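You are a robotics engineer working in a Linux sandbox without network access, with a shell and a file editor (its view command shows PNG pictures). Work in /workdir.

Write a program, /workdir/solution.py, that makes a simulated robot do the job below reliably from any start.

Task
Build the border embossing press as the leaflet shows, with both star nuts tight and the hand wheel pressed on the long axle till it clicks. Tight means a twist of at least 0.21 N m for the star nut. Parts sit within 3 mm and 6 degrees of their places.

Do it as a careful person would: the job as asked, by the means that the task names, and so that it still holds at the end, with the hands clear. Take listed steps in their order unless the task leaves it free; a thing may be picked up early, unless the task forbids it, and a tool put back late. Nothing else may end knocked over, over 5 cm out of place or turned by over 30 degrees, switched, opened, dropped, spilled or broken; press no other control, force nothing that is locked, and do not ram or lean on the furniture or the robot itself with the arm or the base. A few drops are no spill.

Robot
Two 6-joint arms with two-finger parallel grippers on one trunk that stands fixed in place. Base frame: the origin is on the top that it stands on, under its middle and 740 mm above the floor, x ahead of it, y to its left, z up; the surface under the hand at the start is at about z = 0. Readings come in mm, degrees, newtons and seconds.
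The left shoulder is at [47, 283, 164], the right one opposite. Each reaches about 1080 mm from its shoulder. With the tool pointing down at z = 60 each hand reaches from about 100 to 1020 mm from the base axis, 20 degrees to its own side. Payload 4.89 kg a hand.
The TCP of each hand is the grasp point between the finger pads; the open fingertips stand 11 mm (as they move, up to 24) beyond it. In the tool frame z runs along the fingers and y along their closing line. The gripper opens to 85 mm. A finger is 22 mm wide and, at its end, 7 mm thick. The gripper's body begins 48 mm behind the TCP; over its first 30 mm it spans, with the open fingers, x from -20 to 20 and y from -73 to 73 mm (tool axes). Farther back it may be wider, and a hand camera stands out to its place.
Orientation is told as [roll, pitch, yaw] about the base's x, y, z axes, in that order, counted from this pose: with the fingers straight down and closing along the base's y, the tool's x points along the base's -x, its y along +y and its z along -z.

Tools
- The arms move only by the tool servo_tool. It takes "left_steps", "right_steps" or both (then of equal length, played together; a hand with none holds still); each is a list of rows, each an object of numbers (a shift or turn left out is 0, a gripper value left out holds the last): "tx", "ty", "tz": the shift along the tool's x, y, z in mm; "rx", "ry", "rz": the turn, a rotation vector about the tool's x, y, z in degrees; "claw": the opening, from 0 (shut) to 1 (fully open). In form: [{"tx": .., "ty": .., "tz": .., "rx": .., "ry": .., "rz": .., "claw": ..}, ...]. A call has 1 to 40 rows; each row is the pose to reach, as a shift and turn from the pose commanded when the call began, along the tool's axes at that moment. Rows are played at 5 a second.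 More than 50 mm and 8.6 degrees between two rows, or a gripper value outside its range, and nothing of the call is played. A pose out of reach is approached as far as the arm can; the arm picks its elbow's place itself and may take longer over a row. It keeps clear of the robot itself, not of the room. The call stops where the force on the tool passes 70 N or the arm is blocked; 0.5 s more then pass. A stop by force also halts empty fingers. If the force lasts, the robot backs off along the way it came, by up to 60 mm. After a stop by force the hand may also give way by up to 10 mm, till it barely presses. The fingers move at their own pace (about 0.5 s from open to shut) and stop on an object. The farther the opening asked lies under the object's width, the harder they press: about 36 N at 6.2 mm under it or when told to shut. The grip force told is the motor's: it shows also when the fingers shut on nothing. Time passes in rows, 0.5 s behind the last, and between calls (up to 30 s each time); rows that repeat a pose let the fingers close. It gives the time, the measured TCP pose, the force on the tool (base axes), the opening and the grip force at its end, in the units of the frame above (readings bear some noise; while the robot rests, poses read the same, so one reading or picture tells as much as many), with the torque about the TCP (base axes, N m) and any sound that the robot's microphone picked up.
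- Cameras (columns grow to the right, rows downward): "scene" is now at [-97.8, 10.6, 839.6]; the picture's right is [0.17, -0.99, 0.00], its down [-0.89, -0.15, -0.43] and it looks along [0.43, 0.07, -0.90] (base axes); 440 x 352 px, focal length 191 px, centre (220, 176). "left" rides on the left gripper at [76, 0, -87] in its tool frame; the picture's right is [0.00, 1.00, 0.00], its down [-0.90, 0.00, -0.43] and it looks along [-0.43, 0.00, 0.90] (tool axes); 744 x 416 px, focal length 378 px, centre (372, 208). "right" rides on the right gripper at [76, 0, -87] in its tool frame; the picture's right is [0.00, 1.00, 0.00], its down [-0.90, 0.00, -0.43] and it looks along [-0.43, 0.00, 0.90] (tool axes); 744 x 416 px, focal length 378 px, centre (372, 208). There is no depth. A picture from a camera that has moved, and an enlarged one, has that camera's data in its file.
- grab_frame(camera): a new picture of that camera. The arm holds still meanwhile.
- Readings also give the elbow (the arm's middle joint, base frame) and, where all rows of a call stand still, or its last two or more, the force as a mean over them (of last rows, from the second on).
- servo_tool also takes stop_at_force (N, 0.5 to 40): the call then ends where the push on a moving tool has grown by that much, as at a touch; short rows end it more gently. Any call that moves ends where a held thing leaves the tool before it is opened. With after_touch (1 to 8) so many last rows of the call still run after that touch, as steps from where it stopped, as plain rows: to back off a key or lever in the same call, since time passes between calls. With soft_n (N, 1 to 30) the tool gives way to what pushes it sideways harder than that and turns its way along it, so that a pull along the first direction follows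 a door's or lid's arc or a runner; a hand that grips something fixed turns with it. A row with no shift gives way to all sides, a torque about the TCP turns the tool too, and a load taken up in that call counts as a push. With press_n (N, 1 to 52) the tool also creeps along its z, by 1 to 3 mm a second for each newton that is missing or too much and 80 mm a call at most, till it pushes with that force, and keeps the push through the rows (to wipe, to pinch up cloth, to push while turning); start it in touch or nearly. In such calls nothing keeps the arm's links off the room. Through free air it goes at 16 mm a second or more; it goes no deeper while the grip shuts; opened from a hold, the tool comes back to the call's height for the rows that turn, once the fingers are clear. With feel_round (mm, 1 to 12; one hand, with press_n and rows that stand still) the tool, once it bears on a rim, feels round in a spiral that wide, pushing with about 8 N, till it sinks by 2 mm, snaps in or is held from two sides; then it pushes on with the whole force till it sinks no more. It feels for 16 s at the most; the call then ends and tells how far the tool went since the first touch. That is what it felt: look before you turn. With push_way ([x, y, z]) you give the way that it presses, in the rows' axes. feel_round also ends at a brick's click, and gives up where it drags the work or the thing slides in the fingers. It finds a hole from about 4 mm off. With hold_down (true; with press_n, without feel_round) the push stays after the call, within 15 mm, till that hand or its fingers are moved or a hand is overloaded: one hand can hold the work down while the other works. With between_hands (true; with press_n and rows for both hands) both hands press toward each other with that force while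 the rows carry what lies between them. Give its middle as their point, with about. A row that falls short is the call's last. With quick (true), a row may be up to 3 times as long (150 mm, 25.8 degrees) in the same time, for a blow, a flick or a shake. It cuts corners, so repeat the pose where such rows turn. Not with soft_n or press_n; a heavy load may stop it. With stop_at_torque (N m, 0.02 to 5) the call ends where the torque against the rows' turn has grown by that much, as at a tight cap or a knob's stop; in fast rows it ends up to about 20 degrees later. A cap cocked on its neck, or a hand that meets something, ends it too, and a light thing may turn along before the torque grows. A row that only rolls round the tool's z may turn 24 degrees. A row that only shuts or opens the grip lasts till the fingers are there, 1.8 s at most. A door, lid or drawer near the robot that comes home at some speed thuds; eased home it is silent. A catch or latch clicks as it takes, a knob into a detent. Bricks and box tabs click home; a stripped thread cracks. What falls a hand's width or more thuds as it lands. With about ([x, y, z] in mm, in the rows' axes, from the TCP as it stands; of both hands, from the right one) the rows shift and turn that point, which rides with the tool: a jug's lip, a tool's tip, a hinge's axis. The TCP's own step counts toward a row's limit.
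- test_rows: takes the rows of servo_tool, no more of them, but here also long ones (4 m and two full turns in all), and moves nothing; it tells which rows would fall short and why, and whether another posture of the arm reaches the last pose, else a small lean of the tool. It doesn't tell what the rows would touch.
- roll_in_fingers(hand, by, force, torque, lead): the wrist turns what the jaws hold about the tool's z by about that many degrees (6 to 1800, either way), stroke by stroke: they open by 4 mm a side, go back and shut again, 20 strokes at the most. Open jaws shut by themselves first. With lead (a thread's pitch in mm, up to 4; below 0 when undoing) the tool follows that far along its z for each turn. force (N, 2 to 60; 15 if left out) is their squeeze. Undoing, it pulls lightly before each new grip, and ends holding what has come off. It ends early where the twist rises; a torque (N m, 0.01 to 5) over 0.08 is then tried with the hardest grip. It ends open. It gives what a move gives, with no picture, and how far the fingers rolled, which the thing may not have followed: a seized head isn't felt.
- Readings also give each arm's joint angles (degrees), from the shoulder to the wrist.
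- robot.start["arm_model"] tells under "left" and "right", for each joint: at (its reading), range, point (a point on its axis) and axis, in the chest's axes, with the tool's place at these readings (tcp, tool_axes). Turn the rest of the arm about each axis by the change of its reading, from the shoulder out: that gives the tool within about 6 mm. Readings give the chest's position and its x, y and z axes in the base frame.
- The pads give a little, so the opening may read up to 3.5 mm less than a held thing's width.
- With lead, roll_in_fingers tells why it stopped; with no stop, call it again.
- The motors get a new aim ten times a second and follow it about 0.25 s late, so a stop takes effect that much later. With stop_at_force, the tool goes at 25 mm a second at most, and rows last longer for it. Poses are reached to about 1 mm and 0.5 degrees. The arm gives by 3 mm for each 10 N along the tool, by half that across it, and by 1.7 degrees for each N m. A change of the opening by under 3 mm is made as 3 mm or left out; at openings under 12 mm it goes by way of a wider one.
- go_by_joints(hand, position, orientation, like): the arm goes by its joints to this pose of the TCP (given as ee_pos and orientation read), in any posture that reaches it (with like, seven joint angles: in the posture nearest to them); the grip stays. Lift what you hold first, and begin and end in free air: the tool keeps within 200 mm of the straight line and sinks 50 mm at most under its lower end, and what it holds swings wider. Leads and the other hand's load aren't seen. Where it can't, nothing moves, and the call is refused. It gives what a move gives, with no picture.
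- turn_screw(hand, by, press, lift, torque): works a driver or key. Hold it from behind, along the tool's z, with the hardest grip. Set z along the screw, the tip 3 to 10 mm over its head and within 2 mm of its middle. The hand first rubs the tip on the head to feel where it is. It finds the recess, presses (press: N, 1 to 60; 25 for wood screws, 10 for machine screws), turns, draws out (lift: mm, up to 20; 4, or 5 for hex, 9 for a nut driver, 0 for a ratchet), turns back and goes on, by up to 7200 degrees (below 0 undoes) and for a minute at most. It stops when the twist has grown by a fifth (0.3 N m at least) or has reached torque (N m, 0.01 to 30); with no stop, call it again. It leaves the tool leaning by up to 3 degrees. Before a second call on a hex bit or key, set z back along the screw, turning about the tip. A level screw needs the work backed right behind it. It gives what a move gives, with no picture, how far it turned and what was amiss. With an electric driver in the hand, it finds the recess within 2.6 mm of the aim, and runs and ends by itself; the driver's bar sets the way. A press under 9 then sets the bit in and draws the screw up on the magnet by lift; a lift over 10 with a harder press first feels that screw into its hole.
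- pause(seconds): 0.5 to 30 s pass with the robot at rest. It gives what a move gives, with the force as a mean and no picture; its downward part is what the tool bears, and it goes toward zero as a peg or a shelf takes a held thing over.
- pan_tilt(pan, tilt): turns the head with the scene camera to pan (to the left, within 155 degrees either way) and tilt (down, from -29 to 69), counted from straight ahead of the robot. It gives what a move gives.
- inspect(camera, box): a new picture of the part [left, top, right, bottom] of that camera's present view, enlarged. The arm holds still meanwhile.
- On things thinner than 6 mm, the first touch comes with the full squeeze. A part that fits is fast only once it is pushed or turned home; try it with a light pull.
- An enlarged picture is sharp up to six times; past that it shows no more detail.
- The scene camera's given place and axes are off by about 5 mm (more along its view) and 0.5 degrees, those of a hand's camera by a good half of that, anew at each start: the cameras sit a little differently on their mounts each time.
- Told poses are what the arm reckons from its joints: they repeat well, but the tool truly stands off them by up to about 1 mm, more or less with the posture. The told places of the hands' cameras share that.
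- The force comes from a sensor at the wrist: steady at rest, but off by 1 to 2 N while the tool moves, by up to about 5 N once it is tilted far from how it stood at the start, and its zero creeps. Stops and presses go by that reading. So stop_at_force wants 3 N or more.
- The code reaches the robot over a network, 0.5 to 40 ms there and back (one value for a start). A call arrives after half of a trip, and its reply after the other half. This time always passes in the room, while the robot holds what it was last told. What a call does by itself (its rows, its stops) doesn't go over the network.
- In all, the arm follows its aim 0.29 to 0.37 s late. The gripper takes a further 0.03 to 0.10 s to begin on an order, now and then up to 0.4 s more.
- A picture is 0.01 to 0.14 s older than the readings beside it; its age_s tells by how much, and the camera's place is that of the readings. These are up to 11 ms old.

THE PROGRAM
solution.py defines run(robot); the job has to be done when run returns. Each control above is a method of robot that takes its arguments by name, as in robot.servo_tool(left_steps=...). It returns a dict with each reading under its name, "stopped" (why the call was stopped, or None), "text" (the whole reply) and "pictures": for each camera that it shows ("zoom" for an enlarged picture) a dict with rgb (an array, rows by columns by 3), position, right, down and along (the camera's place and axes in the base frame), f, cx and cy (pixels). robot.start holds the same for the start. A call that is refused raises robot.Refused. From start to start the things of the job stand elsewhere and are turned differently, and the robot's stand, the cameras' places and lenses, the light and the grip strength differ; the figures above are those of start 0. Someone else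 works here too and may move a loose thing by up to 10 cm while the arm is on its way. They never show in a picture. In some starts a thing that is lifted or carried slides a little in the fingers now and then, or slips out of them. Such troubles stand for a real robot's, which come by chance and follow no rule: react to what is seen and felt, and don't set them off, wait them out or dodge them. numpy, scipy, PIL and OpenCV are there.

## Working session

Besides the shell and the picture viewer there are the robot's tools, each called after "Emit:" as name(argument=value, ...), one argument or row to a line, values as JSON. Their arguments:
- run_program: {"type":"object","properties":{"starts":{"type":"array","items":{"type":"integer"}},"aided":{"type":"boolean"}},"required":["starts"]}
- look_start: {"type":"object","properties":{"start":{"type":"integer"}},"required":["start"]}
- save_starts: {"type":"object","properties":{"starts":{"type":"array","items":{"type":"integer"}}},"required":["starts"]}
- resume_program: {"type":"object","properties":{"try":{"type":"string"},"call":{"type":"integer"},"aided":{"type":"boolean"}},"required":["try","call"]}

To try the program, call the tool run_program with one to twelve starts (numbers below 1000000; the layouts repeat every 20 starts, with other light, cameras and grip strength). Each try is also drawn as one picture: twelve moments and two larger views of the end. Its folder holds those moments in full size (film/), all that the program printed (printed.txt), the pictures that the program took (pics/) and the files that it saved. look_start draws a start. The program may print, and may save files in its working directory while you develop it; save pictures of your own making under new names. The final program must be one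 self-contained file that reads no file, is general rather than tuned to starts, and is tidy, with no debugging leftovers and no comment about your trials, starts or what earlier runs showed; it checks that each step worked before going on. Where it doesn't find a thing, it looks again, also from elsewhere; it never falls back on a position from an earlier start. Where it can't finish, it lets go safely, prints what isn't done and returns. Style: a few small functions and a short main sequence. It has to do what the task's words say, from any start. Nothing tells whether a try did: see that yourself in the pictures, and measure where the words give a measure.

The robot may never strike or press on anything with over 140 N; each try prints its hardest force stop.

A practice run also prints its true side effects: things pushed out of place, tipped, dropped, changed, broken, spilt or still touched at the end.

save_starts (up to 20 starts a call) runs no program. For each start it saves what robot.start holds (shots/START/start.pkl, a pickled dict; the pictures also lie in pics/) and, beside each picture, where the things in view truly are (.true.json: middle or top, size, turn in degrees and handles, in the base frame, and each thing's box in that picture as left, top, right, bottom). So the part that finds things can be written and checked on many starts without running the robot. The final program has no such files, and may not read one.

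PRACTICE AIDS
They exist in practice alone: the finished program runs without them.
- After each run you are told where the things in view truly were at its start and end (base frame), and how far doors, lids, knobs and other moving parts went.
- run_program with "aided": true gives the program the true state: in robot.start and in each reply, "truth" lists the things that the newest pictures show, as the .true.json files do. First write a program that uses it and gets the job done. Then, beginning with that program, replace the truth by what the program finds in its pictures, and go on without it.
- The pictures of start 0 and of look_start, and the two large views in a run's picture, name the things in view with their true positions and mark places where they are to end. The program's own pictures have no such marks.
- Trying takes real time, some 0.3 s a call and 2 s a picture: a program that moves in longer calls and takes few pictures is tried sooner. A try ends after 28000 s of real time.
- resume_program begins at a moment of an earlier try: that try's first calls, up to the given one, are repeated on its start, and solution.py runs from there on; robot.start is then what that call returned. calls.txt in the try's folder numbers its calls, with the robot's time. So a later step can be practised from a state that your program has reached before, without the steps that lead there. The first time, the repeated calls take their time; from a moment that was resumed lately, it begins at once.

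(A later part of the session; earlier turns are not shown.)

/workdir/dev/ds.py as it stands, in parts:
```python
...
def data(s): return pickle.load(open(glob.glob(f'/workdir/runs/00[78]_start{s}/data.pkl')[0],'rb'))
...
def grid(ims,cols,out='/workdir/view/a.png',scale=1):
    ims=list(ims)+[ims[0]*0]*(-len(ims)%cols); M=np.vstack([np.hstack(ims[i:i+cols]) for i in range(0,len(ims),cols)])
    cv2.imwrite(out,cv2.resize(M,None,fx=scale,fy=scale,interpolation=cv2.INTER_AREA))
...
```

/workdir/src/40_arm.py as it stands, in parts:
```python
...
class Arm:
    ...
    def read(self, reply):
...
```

```bash
cd /workdir && cat src/30_fit.py src/35_search.py
```

```text
# ---------------------------------------------------------------- fitting shapes to pictures

class View:
    """A picture with its camera's pose, and the hand's own parts that hide some of it."""

    def __init__(self, picture, correction=np.eye(4), hand=(), blue=np.zeros(3)):
        axes = np.column_stack([picture[key] for key in ("right", "down", "along")])
        self.told = pose(picture["position"], Rotation.from_matrix(axes).as_matrix())
        self.camera = self.told @ correction
        self.focal, self.centre = picture["f"], np.array([picture["cx"], picture["cy"]]) - 0.5
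        self.rgb = np.asarray(picture["rgb"])
        self.size = np.array(self.rgb.shape[1::-1])
        self.hand, self.blue = list(hand), blue
        self.blurs = {}

    @property
    def eye(self):
        return self.camera[:3, 3]

    def project(self, points):
        local = apply(inv(self.camera), points)
        return self.centre + self.focal * local[..., :2] / np.maximum(local[..., 2:], 1)

    def rays(self, pixels):
        flat = (np.asarray(pixels, float) - self.centre) / self.focal
        return unit(np.concatenate([flat, np.ones_like(flat[..., :1])], axis=-1) @ self.camera[:3, :3].T)

    def on_level(self, pixels, height):
        rays = self.rays(pixels)
        return self.eye + rays * (height - self.eye[2]) / np.minimum(rays[..., 2:], -1e-3)

    def shows(self, points, margin=2):
        pixels = self.project(points)
        return np.all((pixels > margin) & (pixels < self.size - 1 - margin), axis=-1)

    def scale(self, point):
        """Pixels per mm at that point."""
        return self.focal / max(apply(inv(self.camera), point)[2], 1)

    def tones(self, blur):
        """The picture's logarithmic colours, blurred by about so many pixels."""
        blur = 0.7 * 1.5 ** round(np.log(max(blur, 0.7) / 0.7) / np.log(1.5))
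        if blur not in self.blurs:
            self.blurs[blur] = cv2.GaussianBlur(np.log(self.rgb.astype(np.float32) + 25), (0, 0), blur)
        return self.blurs[blur]

    def outline(self, things, grow=0):
        """A mask of the pixels that the things, as (solid, pose), cover."""
        mask = np.zeros(self.size[::-1], np.uint8)
        for solid, place in things:
            for piece in solid.pieces:
                points = apply(place, piece)
                if apply(inv(self.camera), points)[:, 2].min() > 5:
                    pixels = (self.project(points).clip(-20000, 20000) * 16).astype(np.int32)
                    cv2.fillConvexPoly(mask, cv2.convexHull(pixels), 1, shift=4)
        return cv2.dilate(mask, np.ones((2 * grow + 1,) * 2, np.uint8)) > 0


def sample(image, pixels):
    pixels = pixels.astype(np.float32)
    return cv2.remap(image, pixels[..., 0], pixels[..., 1], cv2.INTER_LINEAR, borderMode=cv2.BORDER_REPLICATE)


def visible_edges(view, solid, place, others=()):
    """The edge points in sight: place, direction, the outward way across the edge, and weight."""
    point, along, n1, n2, length, sharp = solid.edges()
    eye = apply(inv(place), view.eye)
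    sight = unit(eye - point)
    face1, face2 = np.sum(n1 * sight, axis=1), np.sum(n2 * sight, axis=1)
    rim = face1 * face2 <= 0
    across = np.cross(along, sight)
    foreshortening = np.linalg.norm(across, axis=1)
    across = unit(across) * np.where(np.sum(across * (n1 + n2), axis=1) < 0, -1, 1)[:, None]
    world = apply(place, point)
    index = np.flatnonzero((rim | sharp & (face1 > 0.12) & (face2 > 0.12)) & (foreshortening > 0.25)
                           & view.shows(world))
    index = index[~solid.hides(point[index] + 0.1 * unit(n1 + n2)[index], eye)]
    for other, where in list(others) + view.hand:
        back = inv(where)
        index = index[~other.hides(apply(back, world[index]), apply(back, view.eye))]
    weight = length * foreshortening * np.where(rim, 1, 0.5)
    return world[index], along[index] @ place[:3, :3].T, across[index] @ place[:3, :3].T, weight[index]


def match_edges(view, solid, place, reach, others=()):
    """For each edge point in sight, how far across it the picture's edge lies and how clear that is."""
    point, along, across, weight = visible_edges(view, solid, place, others)
    if not len(point):
        return point, across, weight, weight, weight
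    scale = view.scale(place[:3, 3])
    reach = max(reach, 2.5 / scale)
    tones = view.tones(reach * scale / 6)
    offsets = np.linspace(-reach, reach, 21)
    line = point[:, None] + offsets[:, None] * across[:, None]
    profile = np.mean([sample(tones, view.project(line + k * along[:, None])) for k in (-0.5, 0, 0.5)], axis=0)
    slope = np.linalg.norm(profile[:, 2:] - profile[:, :-2], axis=2) * 2.5
    before, here, after = slope[:, :-2], slope[:, 1:-1], slope[:, 2:]
    clear = np.where((here >= before) & (here > after), here / (here + 0.15), 0)
    best = np.argmax(clear * np.exp(-(offsets[2:-2] / reach) ** 2), axis=1)
    before, here, after, clear = (v[np.arange(len(best)), best] for v in (before, here, after, clear))
    fine = ((after - before) / (4 * here - 2 * before - 2 * after + 1e-9)).clip(-0.5, 0.5)
    return point, across, offsets[2 + best] + fine * reach / 10, clear, weight


def edge_equations(view, solid, place, reach, others=()):
    """Weighted linear equations of a small move of the thing and of the camera on its mount."""
    point, across, miss, clear, weight = match_edges(view, solid, place, reach, others)
    weight = np.sqrt(weight * clear ** 2 / (1 + (3 * miss / max(reach, 0.6)) ** 2))
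    thing = np.c_[across, np.radians(np.cross(point - place[:3, 3], across))]
    axes = view.camera[:3, :3]
    camera = -np.c_[across @ axes, np.radians(np.cross(point - view.eye, across)) @ axes]
    return thing * weight[:, None], camera * weight[:, None], miss * weight


def refine(views, solid, place, others=(), reaches=(4, 3, 2, 2, 1.3, 1.3, 0.8, 0.8), prior=None, firmness=None):
    """Moves a pose till the solid's edges lie on the pictures'; firmness ties it to the prior pose."""
    for reach in reaches:
        equations = [edge_equations(view, solid, place, reach, others) for view in views]
        matrix = [e[0] for e in equations] + [np.diag([0.3] * 3 + [0.1] * 3)]
        target = [e[2] for e in equations] + [np.zeros(6)]
        if prior is not None:
            matrix.append(firmness)
            target.append(firmness @ difference(place, prior))
        place = nudged(place, np.linalg.lstsq(np.vstack(matrix), np.concatenate(target), rcond=None)[0])
    return place


def agreement(views, solid, place, others=()):
    """The share of the solid's edges in sight that the pictures show, and their length."""
    found = total = 0
    for view in views:
        _, _, miss, clear, weight = match_edges(view, solid, place, 1.2, others)
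        slack = max(0.5, 0.8 / view.scale(place[:3, 3]))
        found += weight @ (np.minimum(1, clear / 0.5) ** 2 * np.exp(-(miss / slack) ** 2))
        total += weight.sum()
    return found / (total + 1e-9), total


class Patch:
    """The edges around a point as one view shows them, sorted by direction, for trying out many poses."""

    BINS = 12

    def __init__(self, view, middle, radius, slack):
        self.view, self.middle, self.cell = view, middle, max(0.9, radius / 36)
        self.axes = swing(Z, middle - view.eye)
        self.half, span = int((1.3 * radius + slack) / self.cell) + 2, int(slack / self.cell)
        grid = np.mgrid[-self.half:self.half + 1, -self.half:self.half + 1].transpose(1, 2, 0) * self.cell
        tones = sample(view.tones(0.6 * self.cell * view.scale(middle)), view.project(middle + grid @ self.axes.T[:2]))
        du, dv = np.gradient(tones, axis=(0, 1))
        tensor = np.sum((du + 1j * dv) ** 2, axis=2)
        strength = np.abs(tensor) / (np.abs(tensor) + 0.04 ** 2)
        ways = np.arange(self.BINS)[:, None, None] * 2 * np.pi / self.BINS
        self.maps = (strength * np.exp(2.5 * (np.cos(np.angle(tensor) - ways) - 1))).astype(np.float32).ravel()
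        self.shifts = np.mgrid[-span:span + 1, -span:span + 1].reshape(2, -1).T
        self.limit = self.half - span

    def best_shift(self, solid, rotation):
        """How well the solid, turned so, fits at its best place, and the line of sight to that place."""
        point, _, across, weight = visible_edges(self.view, solid, pose(self.middle, rotation))
        sight, side = (point - self.view.eye) @ self.axes, 2 * self.half + 1
        flat = sight[:, :2] / sight[:, 2:] * np.linalg.norm(self.middle - self.view.eye) / self.cell
        u, v = (flat.round().astype(int).clip(-self.limit, self.limit) + self.half).T
        way = np.angle(across @ self.axes[:, 0] + 1j * (across @ self.axes[:, 1])) / np.pi * self.BINS
        index = (way.round().astype(int) % self.BINS * side + u) * side + v
        scores = weight @ (self.maps[index[:, None] + self.shifts @ (side, 1)] - 0.4)
        best = np.argmax(scores)
        return scores[best], unit(self.middle + self.axes[:, :2] @ self.shifts[best] * self.cell - self.view.eye)


def crossing(eyes, rays, near):
    """The point closest to the lines of sight."""
    across = [np.eye(3) - np.outer(ray, ray) for ray in rays] + [np.diag([1e-4, 1e-4, 0.02])]
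    return np.linalg.solve(sum(across), sum(m @ p for m, p in zip(across, [*eyes, near])))


def distinct(rotations, kind, apart):
    """The rotations, without those that look like an earlier one."""
    alike, kept, seen = np.array([a[:3, :3] for a in kind.alike]), [], np.zeros((0, 9))
    for rotation in rotations:
        if not np.any(seen @ rotation.ravel() > 1 + 2 * np.cos(np.radians(apart))):
            kept.append(rotation)
            seen = np.vstack([seen, (rotation @ alike).reshape(-1, 9)])
    return kept


@functools.cache
def resting_ups(kind):
    """The directions in a part that point up when it lies stably on a level top."""
    hull, faces = ConvexHull(kind.solid.corners), []
    middle = np.average([p.mean(axis=0) for p in kind.solid.pieces], 0, [ConvexHull(p).volume for p in kind.solid.pieces])
    for *normal, offset in np.unique(hull.equations.round(4), axis=0):
        foot = middle - (middle @ normal + offset) * np.array(normal)
        if np.all(hull.equations[:, :3] @ foot + hull.equations[:, 3] < 0.02):
            faces.append(-unit(normal))
    ups = []
    for up in sorted(faces, key=lambda up: -up[2]):
        if all(angle(a[:3, :3] @ up, other) > 10 for a in kind.alike for other in ups):
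            ups.append(up)
    return ups


@functools.cache
def attitudes(kind, leaning):
    """Rotations to try: those of a part that lies level, or those of one that leans on something."""
    level = distinct([turn(yaw * Z) @ swing(up, Z) for up in resting_ups(kind) for yaw in range(0, 360, 10)], kind, 8)
    if not leaning:
        return level
    return distinct([turn(tilt) @ rotation for rotation in level for tilt in circle(23, sides=8)], kind, 13)


def fit_quality(views, solid, place, others=()):
    """Evidence for a pose: the length of edges found, less a share of those looked for."""
    share, length = agreement(views, solid, place, others)
    return (share - 0.4) * length


def search(views, kind, middle, rotations, others=(), tries=4):
    """The best fitting pose of a part near a point, out of the given rotations."""
    solid = kind.solid
    patches = [Patch(view, middle, solid.radius, 6 + 0.3 * solid.radius) for view in views]
    guesses = []
    for rotation in rotations:
        scores, rays = zip(*(patch.best_shift(solid, rotation) for patch in patches))
        point = crossing([view.eye for view in views], rays, middle)
        apart = max(np.linalg.norm(np.cross(point - view.eye, ray)) for view, ray in zip(views, rays))
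        guesses.append((sum(scores) - 4 * max(0, apart - 1.5), pose(point, rotation)))
    guesses.sort(key=lambda guess: -guess[0])
    first = distinct([place[:3, :3] for _, place in guesses[:8 * tries]], kind, 25)[:tries]
    reaches = np.array([3, 2.5, 2, 1.5, 1.2, 0.8, 0.8]) * patches[0].cell
    fits = [refine(views, solid, place, others, reaches) for _, place in guesses[:8 * tries]
            if any(np.array_equal(place[:3, :3], rotation) for rotation in first)]
    return max(fits, key=lambda place: fit_quality(views, solid, place, others))


def fit_frame(view, guess, others=()):
    """The frame's pose in one view, from a guess that may be several mm off."""
    ray = Patch(view, guess[:3, 3], 125, 14).best_shift(FRAME, guess[:3, :3])[1]
    place = pose(view.eye + ray * np.linalg.norm(guess[:3, 3] - view.eye), guess[:3, :3])
    return refine([view], FRAME, place, others, (4, 3, 3, 2, 2, 1.3, 1.3, 0.8, 0.8))


def calibrate(views, guess):
    """The camera's true seat on its mount and the frame's pose, from views with the hand held differently."""
    seen = [inv(view.camera) @ fit_frame(view, guess) for view in views]

    def misfit(x):
        mount, frame = nudged(np.eye(4), x[:6]), nudged(guess, x[6:])
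        errors = [difference(view.told @ mount @ one, frame) / (0.3, 0.3, 0.3, 0.1, 0.1, 0.1)
                  for view, one in zip(views, seen)]
        return np.r_[np.ravel(errors), x[:3] / 3, x[3:6] / 0.4, (frame[2, 3] - BOARD_TOP) / 0.3]

    x = least_squares(misfit, np.zeros(12), loss="soft_l1").x
    return nudged(np.eye(4), x[:6]), nudged(guess, x[6:])
```

```bash
cd /workdir && cat src/40_arm.py src/50_bench.py && cat dev/ds.py dev/build.sh dev/x_collect.py
```

```text
# ---------------------------------------------------------------- the arms

TOOL_DOWN = np.diag([-1.0, 1, -1])
CAMERA = pose((76, 0, -87), np.column_stack([Y, turn(-25.5 * Y) @ -X, turn(-25.5 * Y) @ Z]))
FULL_GAP = 85


def fingertip(gap):
    """How far the fingertips stand beyond the TCP."""
    return np.interp(gap, (0, 21, 35, 51, 68, 85), (24, 23.3, 22, 19.5, 15.8, 11))


def hand_pieces(gap):
    tip, pieces = fingertip(gap), []
    for j in both(1):
        y = j * (gap / 2 + np.array([0, 7, 14, 31]))
        pieces += [box(both(11), y[:2], (tip - 37.5, tip)), box(both(8), y[1:3], (tip - 40, tip - 6))]
        pieces.append(np.vstack([box(both(15), y[[0, 2]], [tip - 38]), box(both(15), y[[0, 3]], [tip - 47]),
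                                 box(both(18), (7 * j, 70 * j), (-95, -68))]))
    return pieces + [box(both(16), both(20), (-95, -49)), cylinder(39, -142 * Z, -97 * Z, 12),
                     box((-54, -30), both(17), (-120, -85)), box((66, 97), both(13), (-117, -84))]


@functools.cache
def hand_shape(gap):
    return Solid(hand_pieces(gap), step=5)


@functools.cache
def finger_shape(gap):
    """The fingers as the hand's camera sees them, with a margin."""
    return Solid([piece + 0.8 * np.sign(piece - piece.mean(axis=0)) for piece in hand_pieces(gap)[:6]])


def tool_axes(pointing, yaw):
    return swing(-Z, pointing) @ turn(yaw * Z) @ TOOL_DOWN


class Arm:
    """One arm with its gripper and camera."""

    def __init__(self, robot, side):
        self.robot, self.side = robot, side
        self.foot = np.add(robot.start["arm_model"][side]["point"][0], robot.start["chest position"])
        self.sign = np.sign(self.foot[1])
        self.mount = np.eye(4)  # how the camera truly sits, relative to where it is told to be
        self.blue = np.zeros(3)  # the board's colour in this camera
        self.read(robot.start)

    def read(self, reply):
        angles = reply[self.side + "_orientation"]
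        self.pose = pose(reply[self.side + "_ee_pos"],
                         Rotation.from_euler("xyz", angles, degrees=True).as_matrix() @ TOOL_DOWN)
        self.gap = reply[self.side + "_finger_gap"]
        self.force = np.array(reply[self.side + "_force"])
        self.torque = np.array(reply[self.side + "_ft_torque"])
        self.stopped, self.text = reply["stopped"], reply["text"]

    def posture(self, tool):
        """The arm's heading, the last joint's angle and points on the wrist for a pose of the tool."""
        pointing = tool[:3, 2]
        wrist = tool[:3, 3] - 242 * pointing
        dx, dy = (wrist - self.foot)[:2]
        heading = np.arctan2(dy, dx) + self.sign * np.arcsin(min(1, 134 / np.hypot(dx, dy)))
        sideways = np.array([-np.sin(heading), np.cos(heading), 0])
        outward = unit(np.cross(pointing, sideways))
        twist = np.arctan2(np.cross(outward, tool[:3, 0]) @ pointing, -outward @ tool[:3, 0])
        knee = wrist - 100 * outward
        points = [wrist + 70 * pointing, wrist, wrist - 25 * pointing, wrist + 20 * outward, knee,
                  knee + 65 * self.sign * sideways, knee + 130 * self.sign * sideways]
        return np.degrees(heading), np.degrees(twist), np.array(points)

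    def yaw(self, tool):
        """The tool's yaw, counted so that it doesn't jump within the last joint's range."""
        flat = swing(tool[:3, 2], -Z) @ tool[:3, :3] @ TOOL_DOWN
        heading, twist, _ = self.posture(tool)
        return heading + twist + (np.degrees(np.arctan2(flat[1, 0], flat[0, 0])) - heading - twist + 180) % 360 - 180

    def line(self, start, end, step=40):
        """Poses along the straight way between two poses, close enough together to be rows."""
        yaws = self.yaw(start), self.yaw(end)
        shift = end[:3, 3] - start[:3, 3]
        count = int(max(np.linalg.norm(shift) / step, np.hypot(angle(start[:3, 2], end[:3, 2]) * 1.3,
                                                               yaws[1] - yaws[0]) / 7) - 1e-6) + 1
        return [pose(start[:3, 3] + t * shift, tool_axes((1 - t) * start[:3, 2] + t * end[:3, 2],
                                                         (1 - t) * yaws[0] + t * yaws[1]))
                for t in np.arange(1, count + 1) / count]

    def rows(self, poses, gap=None):
        back = inv(self.pose)
        steps = [np.r_[p[:3, 3], turn_vector(p[:3, :3])] for p in (back @ q for q in poses)]
        claw = {} if gap is None else {"claw": float(np.clip(gap / FULL_GAP, 0, 1))}
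        return {self.side + "_steps": [dict(zip(("tx", "ty", "tz", "rx", "ry", "rz"), map(float, step)), **claw)
                                       for step in steps]}

    def play(self, poses, gap=None, **options):
        """Moves through the poses; tells whether it got to the end without a stop."""
        for i in range(0, len(poses), 40):
            self.read(self.robot.servo_tool(**self.rows(poses[i:i + 40], gap), **options))
            if self.stopped:
                return False
        return True

    def reaches(self, poses):
        keep = np.unique(np.linspace(len(poses) - 1, 0, min(len(poses), 30)).round().astype(int))
        return "fall short" not in self.robot.test_rows(**self.rows([poses[i] for i in keep]))["text"]

    def view(self, middle=None, half=None):
        """A picture from the hand's camera; enlarged to about half mm around a point if one is given."""
        hand = [(finger_shape(round(self.gap)), self.pose)]
        if middle is None:
            return View(self.robot.grab_frame(camera=self.side)["pictures"][self.side], self.mount, hand, self.blue)
        whole = self.robot.start["pictures"][self.side]
        size = np.array(whole["rgb"].shape[1::-1])
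        local = apply(inv(self.pose @ CAMERA @ self.mount), middle)
        extent = size / 2 * np.clip(whole["f"] * half / local[2] / (size[1] / 2), 1 / 6, 1)
        pixel = np.clip(whole["f"] * local[:2] / local[2] + (whole["cx"], whole["cy"]), extent, size - extent)
        region = [int(v) for v in np.r_[pixel - extent, pixel + extent].round()]
        return View(self.robot.inspect(camera=self.side, box=region)["pictures"]["zoom"], self.mount, hand, self.blue)


def looking(target, distance, slant, yaw):
    """The tool pose whose camera faces the target from that distance, so many degrees off the vertical."""
    rotation = turn(yaw * Z) @ turn((25.5 - slant) * Y) @ TOOL_DOWN
    return pose(target - rotation @ (CAMERA[:3, 3] + distance * CAMERA[:3, 2]), rotation)


# ---------------------------------------------------------------- finding things on the bench

CELL = 2
GRID = np.mgrid[40:820:CELL, -800:950:CELL].transpose(1, 2, 0).astype(float)
NEEDED = {BRASS: 2, RUBBER: 1, WHITE: 2, PATTERN: 1, BLACK: 2, TRAY: 2, PLATE: 1, NUT: 2, WHEEL: 1}
ARM_FOOT = Solid([cylinder(80, -164 * Z, 0 * Z, 12)])


def hues(view):
    """Warmth, greenness and brightness of each pixel, relative to the board's colour for that camera."""
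    red, green, blue = cv2.split(cv2.GaussianBlur(np.log(view.rgb.astype(np.float32) + 8), (0, 0), 1))
    return np.dstack([red - blue, green - (red + blue) / 2, (red + green + blue) / 3]) - view.blue


def board_colour(views):
    pixels = np.vstack([(hues(view) + view.blue)[::4, ::4].reshape(-1, 3) for view in views])
    return np.median(pixels[pixels[:, 0] < np.percentile(pixels[:, 0], 3) + 0.25], axis=0)


def colour_masks(hue, wood=1.05):
    """Which pixels have which colour; neutral ones must be less warm than the wood beside them."""
    warm, green, bright = np.moveaxis(hue, -1, 0)
    pink, yellow = green < -0.25, (green > 0.13) & (warm > wood + 0.1) | (green > 0.2)
    neutral = (warm > 0.25) & (warm < wood - 0.17) & ~pink & ~yellow
    return {"blue": warm < 0.22, "pink": pink, "yellow": yellow, "neutral": neutral,
            "pale": neutral & (bright > -0.45), "dark": neutral & (bright < 0.15)}


def colour_share(views, kind, place, others=()):
    """How much of a part's outline has its colour, and how much of it is in sight."""
    hits = seen = 0
    for view in views:
        inside = view.outline([(kind.solid, place)]) & ~view.outline(view.hand + list(others))
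        hits += colour_masks(hues(view)[inside])[kind.colour].sum()
        seen += inside.sum()
    return hits / max(seen, 1), seen


def largest_region(mask):
    mask = cv2.morphologyEx(mask.astype(np.uint8), cv2.MORPH_OPEN, np.ones((3, 3), np.uint8))
    count, labels, stats, _ = cv2.connectedComponentsWithStats(cv2.dilate(mask, np.ones((7, 7), np.uint8)))
    if count < 2:
        raise Trouble("the bench doesn't look as expected")
    return GRID[(labels == 1 + np.argmax(stats[1:, cv2.CC_STAT_AREA])) & (mask > 0)]


def colour_map(views, level, known=(), board=None):
    """For each colour, the cells of a level plane that show it in most views; and the cells seen at all."""
    points = np.dstack([GRID, np.full(GRID.shape[:2], level)])
    votes, seen = collections.defaultdict(float), 0
    for view in views:
        pixels = view.project(points)
        hidden = view.outline(view.hand + list(known), grow=3).astype(np.float32)
        shown = view.shows(points) & (sample(hidden, pixels) < 0.5)
        hue = sample(hues(view).astype(np.float32), pixels)
        wooden = (shown & (hue[..., 0] > 0.75) & (hue[..., 0] < 1.3) & (abs(hue[..., 1]) < 0.13)).astype(np.float32)
        wood = (cv2.blur(hue[..., 0] * wooden, (61, 61)) + 0.009) / (cv2.blur(wooden, (61, 61)) + 0.01)
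        if board is not None:
            wood[np.all(abs(apply(inv(board), points)[..., :2]) < (150, 375), axis=-1)] = 1.0
        for colour, mask in colour_masks(hue, wood).items():
            votes[colour] += mask & shown
        seen = seen + shown
    return {colour: vote > 0.6 * seen for colour, vote in votes.items()}, seen > 0


def spots(mask):
    """The middles and radii of the blobs in a map; a long or lumpy blob gives several."""
    mask = cv2.morphologyEx(mask.astype(np.uint8), cv2.MORPH_OPEN, np.ones((2, 2), np.uint8))
    depth = cv2.distanceTransform(cv2.morphologyEx(mask, cv2.MORPH_CLOSE, np.ones((5, 5), np.uint8)), cv2.DIST_L2, 5)
    depth = cv2.GaussianBlur(depth, (0, 0), 1) * CELL
    left, found = depth.copy(), []
    while left.max() > 4.5:
        peak = np.unravel_index(np.argmax(left), left.shape)
        radius, away = depth[peak], np.linalg.norm(GRID - GRID[peak], axis=-1)
        labels = cv2.connectedComponents(((depth > 0.7 * radius) & (away < 3 * radius)).astype(np.uint8))[1]
        ridge = labels == labels[peak]
        if depth[ridge].max() < 1.15 * radius:
            found.append((GRID[ridge].mean(axis=0), radius))
        left[ridge | (away < radius + 6)] = 0
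    return found


class Thing:
    def __init__(self, kind, place):
        self.kind, self.pose, self.built_in = kind, place, False


class Bench:
    """What is known of the board, the frame, the leaflet and the parts."""

    def __init__(self, views, arms):
        self.things, self.clutter, self.fixed = [], [], [(ARM_FOOT, pose(arm.foot)) for arm in arms]
        middle, size, yaw = cv2.minAreaRect(largest_region(colour_map(views, BOARD_TOP)[0]["blue"]).astype(np.float32))
        if abs(min(size) - 330) > 25 or abs(max(size) - 780) > 25:
            raise Trouble("the board is not wholly in sight")
        self.board = pose((*middle, BOARD_TOP), turn(((yaw + 45) % 90 - 45) * Z))
        self.find_leaflet(views)
        self.find_frame(views)

    def on_board(self, margin):
        return np.all(abs(apply(inv(self.board), np.dstack([GRID, GRID[..., :1]]))[..., :2])
                      < np.add((165, 390), margin), axis=-1)

    def find_leaflet(self, views):
        behind = (GRID[..., 0] > self.board[0, 3]) & ~self.on_board(4) & self.on_board((110, 0))
        paper = largest_region(colour_map(views, 0)[0]["pale"] & behind)
        ys = np.unique(paper[:, 1])
        foot = np.array([paper[paper[:, 1] == y, 0].min() for y in ys])
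        slope, offset = least_squares(lambda c: c[0] * ys + c[1] - foot, (0, np.median(foot)), loss="cauchy").x
        ends = np.percentile(ys[abs(slope * ys + offset - foot) < 6], (1, 99))
        axes = turn(-np.degrees(np.arctan(slope)) * Z)
        self.fixed.append((LEAFLET, pose((slope * ends.mean() + offset, ends.mean(), 0) + 94 * axes[:, 0], axes)))

    def find_frame(self, views):
        maps = colour_map(views, BOARD_TOP + 16, board=self.board)[0]
        middle, _ = max(spots(maps["neutral"] & self.on_board(0)), key=lambda spot: spot[1])
        middle = np.array([*middle, BOARD_TOP])
        near = sorted(views, key=lambda view: np.linalg.norm(view.eye - middle))[:3]
        place = search(near, Kind("frame", "pale", FRAME, HALF_TURN, []), middle,
                       [turn(yaw * Z) for yaw in range(-90, 90, 5)])
        pink = GRID[maps["pink"]]
        self.frame = max((place, place @ pose(rotation=turn(180 * Z))), key=lambda p: np.sum(
            np.linalg.norm(pink - apply(p, (-61, -50.6, 16))[:2], axis=1) < 15))

    def solids(self, but=None):
        return [(FRAME, self.frame)] + [(t.kind.solid, t.pose) for t in self.things if t is not but]

    def loose(self, kind):
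        return [thing for thing in self.things if thing.kind is kind and not thing.built_in]

    def missing(self, kind):
        return NEEDED[kind] - sum(thing.kind is kind for thing in self.things)

    def clear_views(self, views, point, radius, but=None):
        """The views that show the surroundings of a point best."""
        points = point + np.vstack([circle(radius, sides=12), circle(radius / 2, sides=6)])

        def shown(view):
            hidden = [solid.hides(apply(inv(place), points), apply(inv(place), view.eye))
                      for solid, place in view.hand + self.solids(but) + self.fixed]
            return np.mean(view.shows(points) & ~np.any(hidden, axis=0))

        rated = sorted(((shown(view), view.scale(point) * -unit(point - view.eye)[2] ** 2, i)
                        for i, view in enumerate(views)), key=lambda r: r[0] * r[1])
        return [views[i] for share, _, i in rated if share > 0.45][:3]

    def identify(self, views, kinds, middle, but=None):
        """The best match among the kinds near a point, as (quality, kind, pose), or None."""
        near = [(s, p) for s, p in self.solids(but) if np.linalg.norm(p[:3, 3] - middle) < s.radius + 130]
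        best = None
        for leaning, kind in itertools.product((False, True), kinds):
            if leaning and best and best[0] > 0.68:
                break
            place = search(views, kind, middle, attitudes(kind, leaning), near)
            share, length = agreement(views, kind.solid, place, near)
            low = apply(place, kind.solid.corners)[:, 2].min()
            quality = share * min(1, length / (3 * kind.solid.radius * len(views))) ** 0.5
            if (-5 < low < 130 and quality > (best[0] if best else 0.45)
                    and colour_share(views, kind, place, near)[0] > 0.3):
                best = quality, kind, place
        return best

    def scan(self, views, margin=120):
        """Forgets the loose parts that the views show to be gone, and adds missing ones that they show."""
        for thing in [t for t in self.things if not t.built_in]:
            share, seen = colour_share(self.clear_views(views, thing.pose[:3, 3], 15, thing), thing.kind, thing.pose)
            if seen > 150 and share < 0.3:
                self.things.remove(thing)
        for _ in range(3):
            maps, _ = colour_map(views, 20, self.solids() + self.fixed, self.board)
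            matches, unknown = [], []
            for colour in ("pink", "yellow", "neutral"):
                for xy, radius in spots(maps[colour] & self.on_board(margin)):
                    cell = tuple(((xy - GRID[0, 0]) / CELL).round().astype(int))
                    kinds = [k for k in NEEDED if self.missing(k) and radius < 1.2 * k.solid.radius
                             and (k.colour == colour or colour == "neutral" and k.colour in ("pale", "dark") and
                                  maps[k.colour][cell[0] - 3:cell[0] + 4, cell[1] - 3:cell[1] + 4].mean() > 0.25)]
                    chosen = self.clear_views(views, np.array([*xy, 20]), radius + 8)
                    matches.append(self.identify(chosen, kinds, np.array([*xy, 20])) if chosen else None)
                    unknown.append((xy, radius))
            if not self.adopt([match for match in matches if match]) or not any(map(self.missing, NEEDED)):
                break

    def adopt(self, matches):
        """Adds the best matches that don't overlap; tells how many."""
        count = len(self.things)
        for _, kind, place in sorted(matches, key=lambda match: -match[0]):
            core = apply(place, 0.5 * kind.solid.corners)
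            if self.missing(kind) and all(solid.clearance(apply(inv(p), core)).min() > 0 for solid, p in self.solids()):
                self.things.append(Thing(kind, place))
        return len(self.things) - count


import sys,glob,pickle,time; sys.path.insert(0,'/workdir/dev')
for f in sorted(glob.glob('/workdir/src/*.py')): exec(compile(open(f).read(),f,'exec'))
def data(s): return pickle.load(open(glob.glob(f'/workdir/runs/00[78]_start{s}/data.pkl')[0],'rb'))
def mk(d,mounts=None): return View(d['pic'],mounts[d['side']] if mounts else np.eye(4),[(finger_shape(round(d['gap'])),d['tool'])])
def draw(view,things,others=(),col=(0,255,0),up=1,im=None):
    if im is None: im=cv2.resize(view.rgb[:,:,::-1].copy(),None,fx=up,fy=up)
    for s,p in things:
        for u,v in view.project(visible_edges(view,s,p,others)[0]): cv2.circle(im,(int(((u+.5)*up-.5)*16),int(((v+.5)*up-.5)*16)),12,col,-1,cv2.LINE_AA,4)
    return im
def grid(ims,cols,out='/workdir/view/a.png',scale=1):
    ims=list(ims)+[ims[0]*0]*(-len(ims)%cols); M=np.vstack([np.hstack(ims[i:i+cols]) for i in range(0,len(ims),cols)])
    cv2.imwrite(out,cv2.resize(M,None,fx=scale,fy=scale,interpolation=cv2.INTER_AREA))
STARTS=[1,2,3,5,6,7,9,11,14,15,16,17]
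KN={k.name:k for k in (BRASS,WHITE,BLACK,RUBBER,PATTERN,TRAY,PLATE,NUT,WHEEL)}
def mounts_of(d,verbose=False):
    F=np.array([t for t in d['truth'] if t['name']=='press frame'][0]['centre'],float); F[2]=9; M={}
    for side in ('left','right'):
        vs=[mk(v) for v in d['frame'] if v['side']==side]; M[side],p=calibrate(vs,pose(F+[2,-2,0],turn(.5*Z)))
        for v in vs: v.camera=v.told@M[side]
        if verbose: print(side,M[side][:3,3].round(1),turn_vector(M[side][:3,:3]).round(2),difference(pose(F),p).round(2),round(agreement(vs,FRAME,p)[0],2),end=' | ')
    if verbose: print()
    return M
#!/bin/bash
# build.sh [extra files]: concatenates the sources (and an experiment) into solution.py
cd /workdir; cat src/*.py "$@" > solution.py; python3 -m py_compile solution.py && wc -l solution.py
import pickle
def run(robot):
    L,R=Arm(robot,'left'),Arm(robot,'right'); truth={}; out={'survey':[],'frame':[],'close':[]}
    def go(a,p):
        a.play(a.line(a.pose,p)+[p]); 
        if np.abs(difference(a.pose,p)).max()>1: a.play(a.line(a.pose,p)+[p])
        e=difference(a.pose,p)
        if np.abs(e).max()>3: print('short',a.side,p[:3,3].round(),e.round())
    def keep(a,v): return dict(side=a.side,tool=a.pose,gap=a.gap,pic=dict(rgb=v.rgb,position=v.told[:3,3],right=v.told[:3,0],down=v.told[:3,1],along=v.told[:3,2],f=v.focal,cx=v.centre[0]+.5,cy=v.centre[1]+.5))
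    def note():
        for t in robot.pause(seconds=0.5).get('truth',[]):
            if 'size' in t: truth[t['name'],tuple(np.round(np.array(t['centre'])/8))]=t
    park=lambda a:pose((420,a.sign*480,340),TOOL_DOWN)
    go(R,park(R))
    for a,ys in ((L,(640,380,120)),(R,(-400,-140))):
        for y in ys:
            go(a,looking(np.array([370,y,0]),450,0,0)); out['survey'].append(keep(a,a.view())); note()
        go(a,park(a))
    F=[t for t in truth.values() if t['name']=='press frame'][0]['centre']; F=np.array(F,float)
    for a in (L,R):
        for slant,yaw in ((0,0),(35,75),(35,-75)):
            go(a,looking(F,320,slant,yaw)); out['frame'].append(keep(a,a.view(F,100))); note()
        go(a,park(a))
        for t in sorted(truth.values(),key=lambda t:t['centre'][1]):
            c=np.array(t['centre'],float)
            if not any(k in t['name'] for k in ('block','nut','tray')) or (c[1]>F[1])!=(a is L): continue
            if t['tilt']==0 and t['foot_top_z'][0]>5: continue
            vs=[]
            for yaw in (-60,60,0,120,-120):
                p=looking(c,290,25.5,yaw)
                if np.hypot(*(c-a.foot)[:2])<260: p=looking(c,290,10,yaw*.3+90*a.sign*np.sign(yaw)*0); p=shifted(p,[90,yaw,0])
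                if len(vs)<2 and (p[0,3]<F[0]+195 or abs(c[1]-F[1])>330) and a.reaches(a.line(a.pose,p)):
                    go(a,p); vs.append(keep(a,a.view(c,max(t['size'])*.6+25)))
            out['close'].append((t,vs)); go(a,park(a))
    out['truth']=list(truth.values()); pickle.dump(out,open('data.pkl','wb'))
```

View /workdir/start0/pics/000_scene.png

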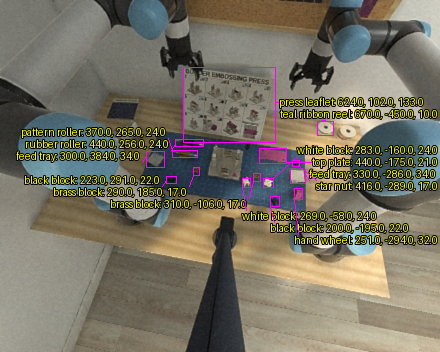

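```bash
cd /workdir && ls runs pics view shots | head -80; cat dev/t7.py; cat tab.py; ls runs/007_start1; cat shots/0/pics/*scene*.true.json | head -120
```

```text
pics:

runs:
002_start1
003_start0
004_start0
005_start0
006_start0
007_start1
007_start11
007_start14
007_start15
007_start16
007_start17
007_start2
007_start3
007_start5
007_start6
007_start7
007_start9

shots:
0
1
10
11
12
13
14
15
16
17
18
19
2
3
4
5
6
7
8
9

view:
a.png
b.png
c.png
exec(open('dev/ds.py').read())
MM=pickle.load(open('dev/mounts.pkl','rb'))
class A:
    def __init__(s,y): s.foot=np.array([60,y,164.])
def check(b,truth):
    left=list(b.things); out=[]
    for t in truth:
        if t['name'] in KN:
            c=[x for x in left if x.kind.name==t['name'] and np.linalg.norm(x.pose[:3,3]-t['centre'])<(14 if 'rubber' in t['name'] else 7)]
            if c:
                left.remove(c[0]); tl=angle(c[0].pose[:3,2],Z)
                if c[0].kind is WHITE: tl=min(tl,180-tl)
                if c[0].kind.spin is not Y and abs(tl-t['tilt'])>8: out.append(f"TILT {t['name']} {tl:.0f} vs {t['tilt']}")
                if c[0].kind in(WHEEL,RUBBER) and c[0].pose[1,1]<.98: out.append(f"AXIS {t['name']} {c[0].pose[:3,1].round(2)}")
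            else: out.append(f"MISS {t['name']} {t['centre']}")
        if t['name']=='press leaflet': out.append(f"leaf {(b.fixed[-1][1][:2,3]-t['centre'][:2]).round()}")
        if t['name']=='press frame': out.append(f"frame {difference(pose(np.array(t['centre'])-61*Z),b.frame).round(1)[[0,1,2,5]]}")
    return out+[f"FALSE {x.kind.name} {x.pose[:3,3].round()}" for x in left]
if __name__=='__main__':
  for s in [int(a) for a in sys.argv[1:]] or STARTS:
    d=data(s); t0=time.time(); vs=[mk(v) for v in d['survey']]
    for side in ('left','right'):
        mine=[v for v,e in zip(vs,d['survey']) if e['side']==side]; blue=board_colour(mine)
        for v in mine: v.blue=blue
    b=Bench(vs,[A(420),A(-420)]); t1=time.time()
    for v,e in zip(vs,d['survey']): v.camera=v.told@MM[s][e['side']]
    b.scan(vs); print(s,b.board[:2,3].round(),check(b,d['truth']),'%.0fs %.0fs'%(t1-t0,time.time()-t1),flush=True)
import json,glob,collections
rows=collections.defaultdict(list)
for s in range(20):
    seen={}
    for c in ['scene','left','right']:
        for t in json.load(open(f'shots/{s}/pics/000_{c}.true.json'))['things']:
            seen[(t['name'],tuple(t.get('centre',())))]=t
    for k,t in sorted(seen.items()):
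        if 'size' not in t: print(s,t); continue
        rows[t['name']].append(f"{s}:({','.join(str(int(x)) for x in t['centre'])};{t['yaw']:.0f}{'/%d'%t['tilt'] if t['tilt'] else ''})")
for k,v in rows.items(): print(k,len(v),' '.join(v)); print()
calls.txt
data.pkl
film
film.png
pics
printed.txt
solution.py
{"time_s": 0.0, "things": [{"name": "brass block", "centre": [290.0, 185.0, 17.0], "size": [21.0, 34.0, 16.0], "yaw": -93.0, "tilt": 0, "foot_top_z": [9.0, 25.0], "box": [193, 167, 199, 175]}, {"name": "brass block", "centre": [310.0, -106.0, 17.0], "size": [21.0, 34.0, 16.0], "yaw": 79.0, "tilt": 0, "foot_top_z": [9.0, 25.0], "box": [253, 173, 260, 181]}, {"name": "white block", "centre": [269.0, -58.0, 24.0], "size": [21.0, 34.0, 30.0], "yaw": -64.0, "tilt": 0, "foot_top_z": [9.0, 39.0], "box": [242, 178, 250, 187]}, {"name": "white block", "centre": [283.0, -160.0, 24.0], "size": [21.0, 34.0, 30.0], "yaw": 161.0, "tilt": 0, "foot_top_z": [9.0, 39.0], "box": [263, 178, 273, 187]}, {"name": "black block", "centre": [223.0, 291.0, 22.0], "size": [21.0, 34.0, 26.0], "yaw": 176.0, "tilt": 0, "foot_top_z": [9.0, 35.0], "box": [166, 176, 176, 183]}, {"name": "black block", "centre": [200.0, -195.0, 22.0], "size": [21.0, 34.0, 26.0], "yaw": 129.0, "tilt": 0, "foot_top_z": [9.0, 35.0], "box": [270, 196, 279, 206]}, {"name": "rubber roller", "centre": [440.0, 256.0, 24.0], "size": [29.0, 29.0, 146.0], "yaw": 180.0, "tilt": 90, "foot_top_z": [9.0, 38.0], "box": [175, 139, 203, 146]}, {"name": "pattern roller", "centre": [370.0, 265.0, 24.0], "size": [29.0, 29.0, 128.0], "yaw": -180.0, "tilt": 90, "foot_top_z": [9.0, 38.0], "box": [172, 150, 197, 157]}, {"name": "top plate", "centre": [440.0, -175.0, 21.0], "size": [132.0, 58.0, 8.0], "yaw": -90.0, "tilt": 0, "foot_top_z":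 [17.0, 25.0], "box": [259, 148, 286, 163]}, {"name": "feed tray", "centre": [330.0, -286.0, 34.0], "size": [58.0, 60.0, 50.0], "yaw": 6.0, "tilt": 0, "foot_top_z": [9.0, 60.0], "box": [290, 169, 305, 183]}, {"name": "feed tray", "centre": [300.0, 384.0, 34.0], "size": [58.0, 60.0, 50.0], "yaw": -19.0, "tilt": 0, "foot_top_z": [9.0, 60.0], "box": [146, 151, 164, 167]}, {"name": "hand wheel", "centre": [251.0, -294.0, 32.0], "size": [47.0, 47.0, 22.0], "yaw": -141.0, "tilt": 89, "foot_top_z": [8.0, 57.0], "box": [294, 188, 302, 199]}, {"name": "star nut", "centre": [469.0, -44.0, 17.0], "size": [28.0, 27.0, 16.0], "yaw": -40.0, "tilt": 0, "foot_top_z": [9.0, 25.0]}, {"name": "star nut", "centre": [416.0, -289.0, 17.0], "size": [28.0, 27.0, 16.0], "yaw": 39.0, "tilt": 0, "foot_top_z": [9.0, 25.0], "box": [292, 160, 299, 166]}, {"name": "press leaflet", "centre": [624.0, 102.0, 133.0], "size": [420.0, 193.0, 265.0], "yaw": -91.0, "tilt": 0, "foot_top_z": [0.0, 265.0], "box": [183, 67, 275, 142]}, {"name": "teal ribbon reel", "centre": [670.0, -450.0, 10.0], "size": [80.0, 76.0, 20.0], "yaw": 90.0, "tilt": 0, "foot_top_z": [0.0, 20.0], "box": [317, 121, 333, 135]}]}
```

```bash
cd /workdir && python3 tab.py | cut -c1-1500; cat runs/007_start1/calls.txt | head -20; python3 - <<'E'
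exec(open('/workdir/dev/ds.py').read())
ims=[]
for s in (1,16):
    d=data(s)
    ims+= [v['pic']['rgb'][::-1,::-1,::-1] for v in d['survey']][:5]+[d['frame'][1]['pic']['rgb'][::-1,::-1,::-1]]
ims=[cv2.resize(i,(744,416)) for i in ims]
grid(ims,3,scale=0.8)
E
```

```text
3 {'name': 'napkin', 'centre': [431.0, 661.0, 27.0], 'corners': [[307.0, 641.0, 8.0], [522.0, 565.0, 8.0], [581.0, 646.0, 15.0], [329.0, 767.0, 45.0]], 'top_z': 71.0, 'own_corners': [[329.0, 767.0, 45.0], [367.0, 630.0, 0.0], [522.0, 565.0, 8.0], [581.0, 646.0, 15.0]], 'lies_open': 0.23}
5 {'name': 'napkin', 'centre': [431.0, 561.0, 27.0], 'corners': [[307.0, 541.0, 8.0], [522.0, 465.0, 8.0], [581.0, 546.0, 15.0], [329.0, 667.0, 45.0]], 'top_z': 71.0, 'own_corners': [[329.0, 667.0, 45.0], [367.0, 530.0, 0.0], [522.0, 465.0, 8.0], [581.0, 546.0, 15.0]], 'lies_open': 0.23}
7 {'name': 'napkin', 'centre': [381.0, 761.0, 27.0], 'corners': [[257.0, 741.0, 8.0], [472.0, 665.0, 8.0], [531.0, 746.0, 15.0], [279.0, 867.0, 45.0]], 'top_z': 71.0, 'own_corners': [[279.0, 867.0, 45.0], [317.0, 730.0, 0.0], [472.0, 665.0, 8.0], [531.0, 746.0, 15.0]], 'lies_open': 0.23}
8 {'name': 'napkin', 'centre': [431.0, 711.0, 27.0], 'corners': [[307.0, 691.0, 8.0], [522.0, 615.0, 8.0], [581.0, 696.0, 15.0], [329.0, 817.0, 45.0]], 'top_z': 71.0, 'own_corners': [[329.0, 817.0, 45.0], [367.0, 680.0, 0.0], [522.0, 615.0, 8.0], [581.0, 696.0, 15.0]], 'lies_open': 0.23}
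10 {'name': 'napkin', 'centre': [381.0, 711.0, 27.0], 'corners': [[257.0, 691.0, 8.0], [472.0, 615.0, 8.0], [531.0, 696.0, 15.0], [279.0, 817.0, 45.0]], 'top_z': 71.0, 'own_corners': [[279.0, 817.0, 45.0], [317.0, 680.0, 0.0], [472.0, 615.0, 8.0], [531.0, 696.0, 15.0]], 'lies_open': 0.23}
black block 35 0:(200,-195,22;129) 0:(223,291,22;176) 1:(161,231,19;-83/22) 2:(195,-169,22;53) 2:(265,261,22;-17) 3:(282,-300,19;-34/22) 4:(272,252,22;135) 4:(305,-301,22;22) 5:(206,-373,11;-4/90) 5:(298,350,22;39) 6:(237,-399,13;-140) 6:(287,339,22;-126) 7:(188,-229,13;34) 8:(233,-94,22;23) 8:(316,452,22;29) 9:(230,-182,22;-49) 9:(320,296,22;6) 10:(181,-73,22;6) 11:(176,-315,13;-69) 11:(279,328,22;81) 12:(263,280,22;39) 12:(285,-204,22;151) 13:(250,128,22;144) 14:(219,-345,13;105) 14:(316,405,22;112) 15:(246,310,22;-66) 15:(283,-127,22;8) 16:(289,-201,22;37) 16:(294,339,22;-172) 17:(196,-398,13;-15) 17:(241,291,22;31) 18:(236,-179,22;154) 18:(313,344,22;168) 19:(283,-354,13;-121) 19:(305,329,22;26)

brass block 31 0:(290,185,17;-93) 0:(310,-106,17;79) 2:(448,-277,17;7) 2:(522,346,11;28/90) 3:(371,363,17;33) 3:(394,-184,17;138) 4:(374,-314,17;48) 4:(391,375,17;-172) 5:(524,389,17;110) 6:(345,247,17;101) 6:(389,-198,17;-20) 7:(324,-158,17;71) 8:(541,-207,17;-51) 9:(538,384,17;-57) 10:(299,355,17;-126) 10:(488,-222,17;11) 11:(340,-35,17;-87) 11:(480,429,17;163) 12:(554,-285,16;136/28) 13:(412,223,17;80) 14:(350,-31,17;-143) 14:(563,-153,13;-128/17) 15:(364,-241,17;-127) 15:(563,393,12;-11/28) 16:(352,-192,17;-2) 16:(501,369,17;26) 17:(483,-283,17;130) 18:(340,-85,17;-87) 18:(353,288,17;-147) 19:(348,298,17;-13) 19:(352,-50,17;91)

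feed tray 36 0:(300,384,34;-19) 0:(330,-286,34;6) 1:(360,-371,34;143) 1:(436,380,34;146) 2:(331,420,34;10) 2:(356,-336,34;-70) 3:(445,-245,34;-90) 3:(477,444,34;-132) 4:(497,-369,34;80) 4:(497,333,34;-115) 5:(388,333,34;-23) 5:(546,-360,34;-179) 6:(399,-307,34;-170) 6:(495,414,34;176) 7:(417,-182,34;95) 7:(543,521,21;-79/64) 8:(379,479,34;-1) 8:(427,-237,34;-54) 9:(424,457,30;52/17) 9:(523,-379,21;40/64) 10:(292,-128,34;-163) 11:(423,545,24;97/74) 11:(537,-270,34;-95) 12:(412,429,34;-90) 12:(460,-338,34;-74) 13:(537,247,34;-166) 14:(449,-287,34;-17) 14:(535,545,24;-94/73) 15:(481,-345,24;-84/74) 15:(487,450,34;-176) 16:(525,-328,34;-44) 16:(545,481,21;-47/64) 17:(546,-306,34;-4) 18:(447,492,21;26/64) 18:(473,-333,34;178) 19:(501,-268,34;-3)

hand wheel 19 0:(251,-294,32;-141/89) 1:(251,-344,32;-141/89) 2:(251,-294,32;-141/89) 3:(301,-244,32;-141/89) 4:(301,-344,32;-141/89) 5:(301,-344,32;-141/89) 6:(301,-294,32;-141/89) 7:(251,-144,32;-141/89) 8:(301,-194,32;-141/89) 9:(301,-294,32;-141/89) 10:(251,-194,32;-141/89) 11:(301,-244,32;-141/89) 12:(301,-294,32;-141/89) 14:(301,-244,32;-141/89) 15:(301,-244,32;-141/89) 16:(301,-294,32;-141/89) 17:(301,-294,32;-141/89) 18:(301,-294,32;-141/89) 19:(301,-244,32;-141/89)

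pattern roller 20 0:(370,265,24;-180/90) 1:(370,215,24;-180/90) 2:(370,265,24;-180/90) 3:(420,315,24;-180/90) 4:(420,215,24;-180/90) 5:(420,215,24;-180/90) 6:(420,265,24;-180/90) 7:(370,415,24;-180/90) 8:(420,365,24;-180/90) 9:(420,265,24;-180/90) 10:(370,365,24;-180/90) 11:(420,315,24;-180/90) 12:(420,265,24;-180/90) 13:(420,115,24;-180/90) 14:(420,315,24;-180/90) 15:(420,315,24;-180/90) 16:(420,265,24;-180/90) 17:(420,265,24;-180/90) 18:(420,265,24;-180/90) 19:(420,315,24;-180/90)

press leaflet 20 0:(624,102,133;-91) 1:(633,-15,133;-90) 2:(621,71,133;-91) 3:(674,98,133;-88) 4:(677,-38,133;-90) 5:(665,-40,133;-90) 6:(672,62,133;-90) 7:(619,154,133;-89) 8:(671,159,133;-89) 9:(669,68,133;-91) 10:(621,204,133;-88) 11:(677,139,133;-90) 12:(678,13,133;-90) 13:(678,-120,133;-88) 14:(683,96,133;-90) 15:(673,95,133;-91) 16:(675,18,133;-89) 17:(672,-13,133;-93) 18:(680,-40,133;-90) 19:(673,126,133;-87)

rubber roller 20 0:(440,256,24;180/90) 1:(440,206,24;180/90) 2:(440,256,24;180/90) 3:(490,306,24;180/90) 4:(490,206,24;180/90) 5:(490,206,24;180/90) 6:(490,256,24;180/90) 7:(440,406,24;180/90) 8:(490,356,24;180/90) 9:(490,256,24;180/90) 10:(440,356,24;180/90) 11:(490,306,24;180/90) 12:(490,256,24;180/90) 13:(490,106,24;180/90) 14:(490,306,24;180/90) 15:(490,306,24;180/90) 16:(490,256,24;180/90) 17:(490,256,24;180/90) 18:(490,256,24;180/90) 19:(490,306,24;180/90)

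star nut 24 0:(416,-289,17;39) 0:(469,-44,17;-40) 2:(343,-198,17;89) 3:(377,-53,17;37) 3:(379,-249,17;50) 5:(529,-62,17;28) 6:(528,-76,17;168) 6:(565,-217,13;-108/90) 7:(328,-108,17;176) 7:(377,87,17;-157) 8:(527,120,17;-60) 10:(377,-200,17;60) 10:(477,109,17;-65) 11:(357,-104,17;-109) 11:(407,-90,17;-90) 13:(527,-462,17;-112) 13:(546,-267,17;92) 14:(361,-187,17;-121) 15:(435,-90,17;-94) 15:(567,-159,13;-90/90) 18:(385,-278,17;-4) 18:(501,-53,17;-177) 19:(373,-176,17;-47) 19:(434,-12,17;18)

teal ribbon reel 13 0:(670,-450,10;90) 1:(670,-500,10;90) 2:(670,-450,10;90) 4:(720,-500,10;90) 7:(670,-300,10;90) 8:(720,-350,10;90) 9:(720,-450,10;90) 12:(720,-450,10;90) 13:(720,-600,10;90) 14:(720,-400,10;90) 16:(720,-450,10;90) 17:(720,-450,10;90) 18:(720,-450,10;90)

top plate 20 0:(440,-175,21;-90) 1:(440,-225,21;-90) 2:(440,-175,21;-90) 3:(490,-125,21;-90) 4:(490,-225,21;-90) 5:(490,-225,21;-90) 6:(490,-175,21;-90) 7:(440,-25,21;-90) 8:(490,-75,21;-90) 9:(490,-175,21;-90) 10:(440,-75,21;-90) 11:(490,-125,21;-90) 12:(490,-175,21;-90) 13:(490,-325,21;-90) 14:(490,-125,21;-90) 15:(490,-125,21;-90) 16:(490,-175,21;-90) 17:(490,-175,21;-90) 18:(490,-175,21;-90) 19:(490,-125,21;-90)

white block 38 0:(269,-58,24;-64) 0:(283,-160,24;161) 1:(206,149,24;-37) 1:(238,-125,24;-40) 2:(193,227,24;-49) 2:(198,-68,24;49) 3:(237,-21,24;99) 3:(302,269,24;-18) 4:(279,-117,24;101) 4:(281,-190,24;-176) 5:(216,148,20;80/22) 5:(232,-137,24;127) 6:(248,215,24;-106) 6:(259,-62,24;76) 7:(219,82,24;46) 8:(177,274,15;-6) 9:(181,-66,15;-90) 9:(232,165,24;-102) 10:(181,273,24;36) 10:(233,-9,24;119) 11:(268,-41,24;50) 11:(336,248,24;25) 12:(248,-122,24;-67) 12:(332,393,24;117) 13:(232,-255,24;-174) 13:(288,19,24;-166) 14:(201,259,15;155) 14:(255,-47,24;-134) 15:(208,-75,20;-51/22) 15:(338,437,24;-161) 16:(208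,207,20;-121/22) 16:(281,-124,24;-23) 17:(197,-139,11;153/90) 17:(288,160,24;-167) 18:(285,211,24;-100) 18:(330,-217,24;69) 19:(256,258,24;-12) 19:(280,-11,24;119)

blue project board 9 1:(335,0,9;-90) 5:(385,0,9;-90) 7:(335,200,9;-90) 8:(385,150,9;-90) 10:(335,150,9;-90) 13:(385,-100,9;-90) 16:(385,50,9;-90) 17:(385,50,9;-90) 19:(385,100,9;-90)

gold ribbon reel 6 1:(646,-604,30;90) 2:(646,-554,30;90) 4:(696,-604,30;90) 12:(696,-554,30;90) 13:(696,-704,30;90) 17:(696,-554,30;90)

press frame 15 1:(355,0,70;-90) 5:(405,0,70;-90) 6:(405,50,70;-90) 7:(355,200,70;-90) 8:(405,150,70;-90) 9:(405,50,70;-90) 10:(355,150,70;-90) 11:(405,100,70;-90) 12:(405,50,70;-90) 13:(405,-100,70;-90) 14:(405,100,70;-90) 15:(405,100,70;-90) 16:(405,50,70;-90) 17:(405,50,70;-90) 19:(405,100,70;-90)

patterned paper pad 1 3:(665,740,5;-83)

pink ribbon reel 3 4:(700,-600,10;90) 12:(700,-550,10;90) 13:(700,-700,10;90)

1 1.9 s servo_tool
2 5.2 s servo_tool
3 5.3 s grab_frame
4 6.3 s pause
5 8.6 s servo_tool
6 8.7 s grab_frame
7 9.7 s pause
8 12.0 s servo_tool
9 12.0 s grab_frame
10 13.1 s pause
11 16.0 s servo_tool
12 17.9 s servo_tool
13 17.9 s grab_frame
14 19.0 s pause
15 21.3 s servo_tool
16 22.4 s servo_tool
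17 22.4 s grab_frame
18 23.5 s pause
19 26.2 s servo_tool
20 27.3 s servo_tool
```

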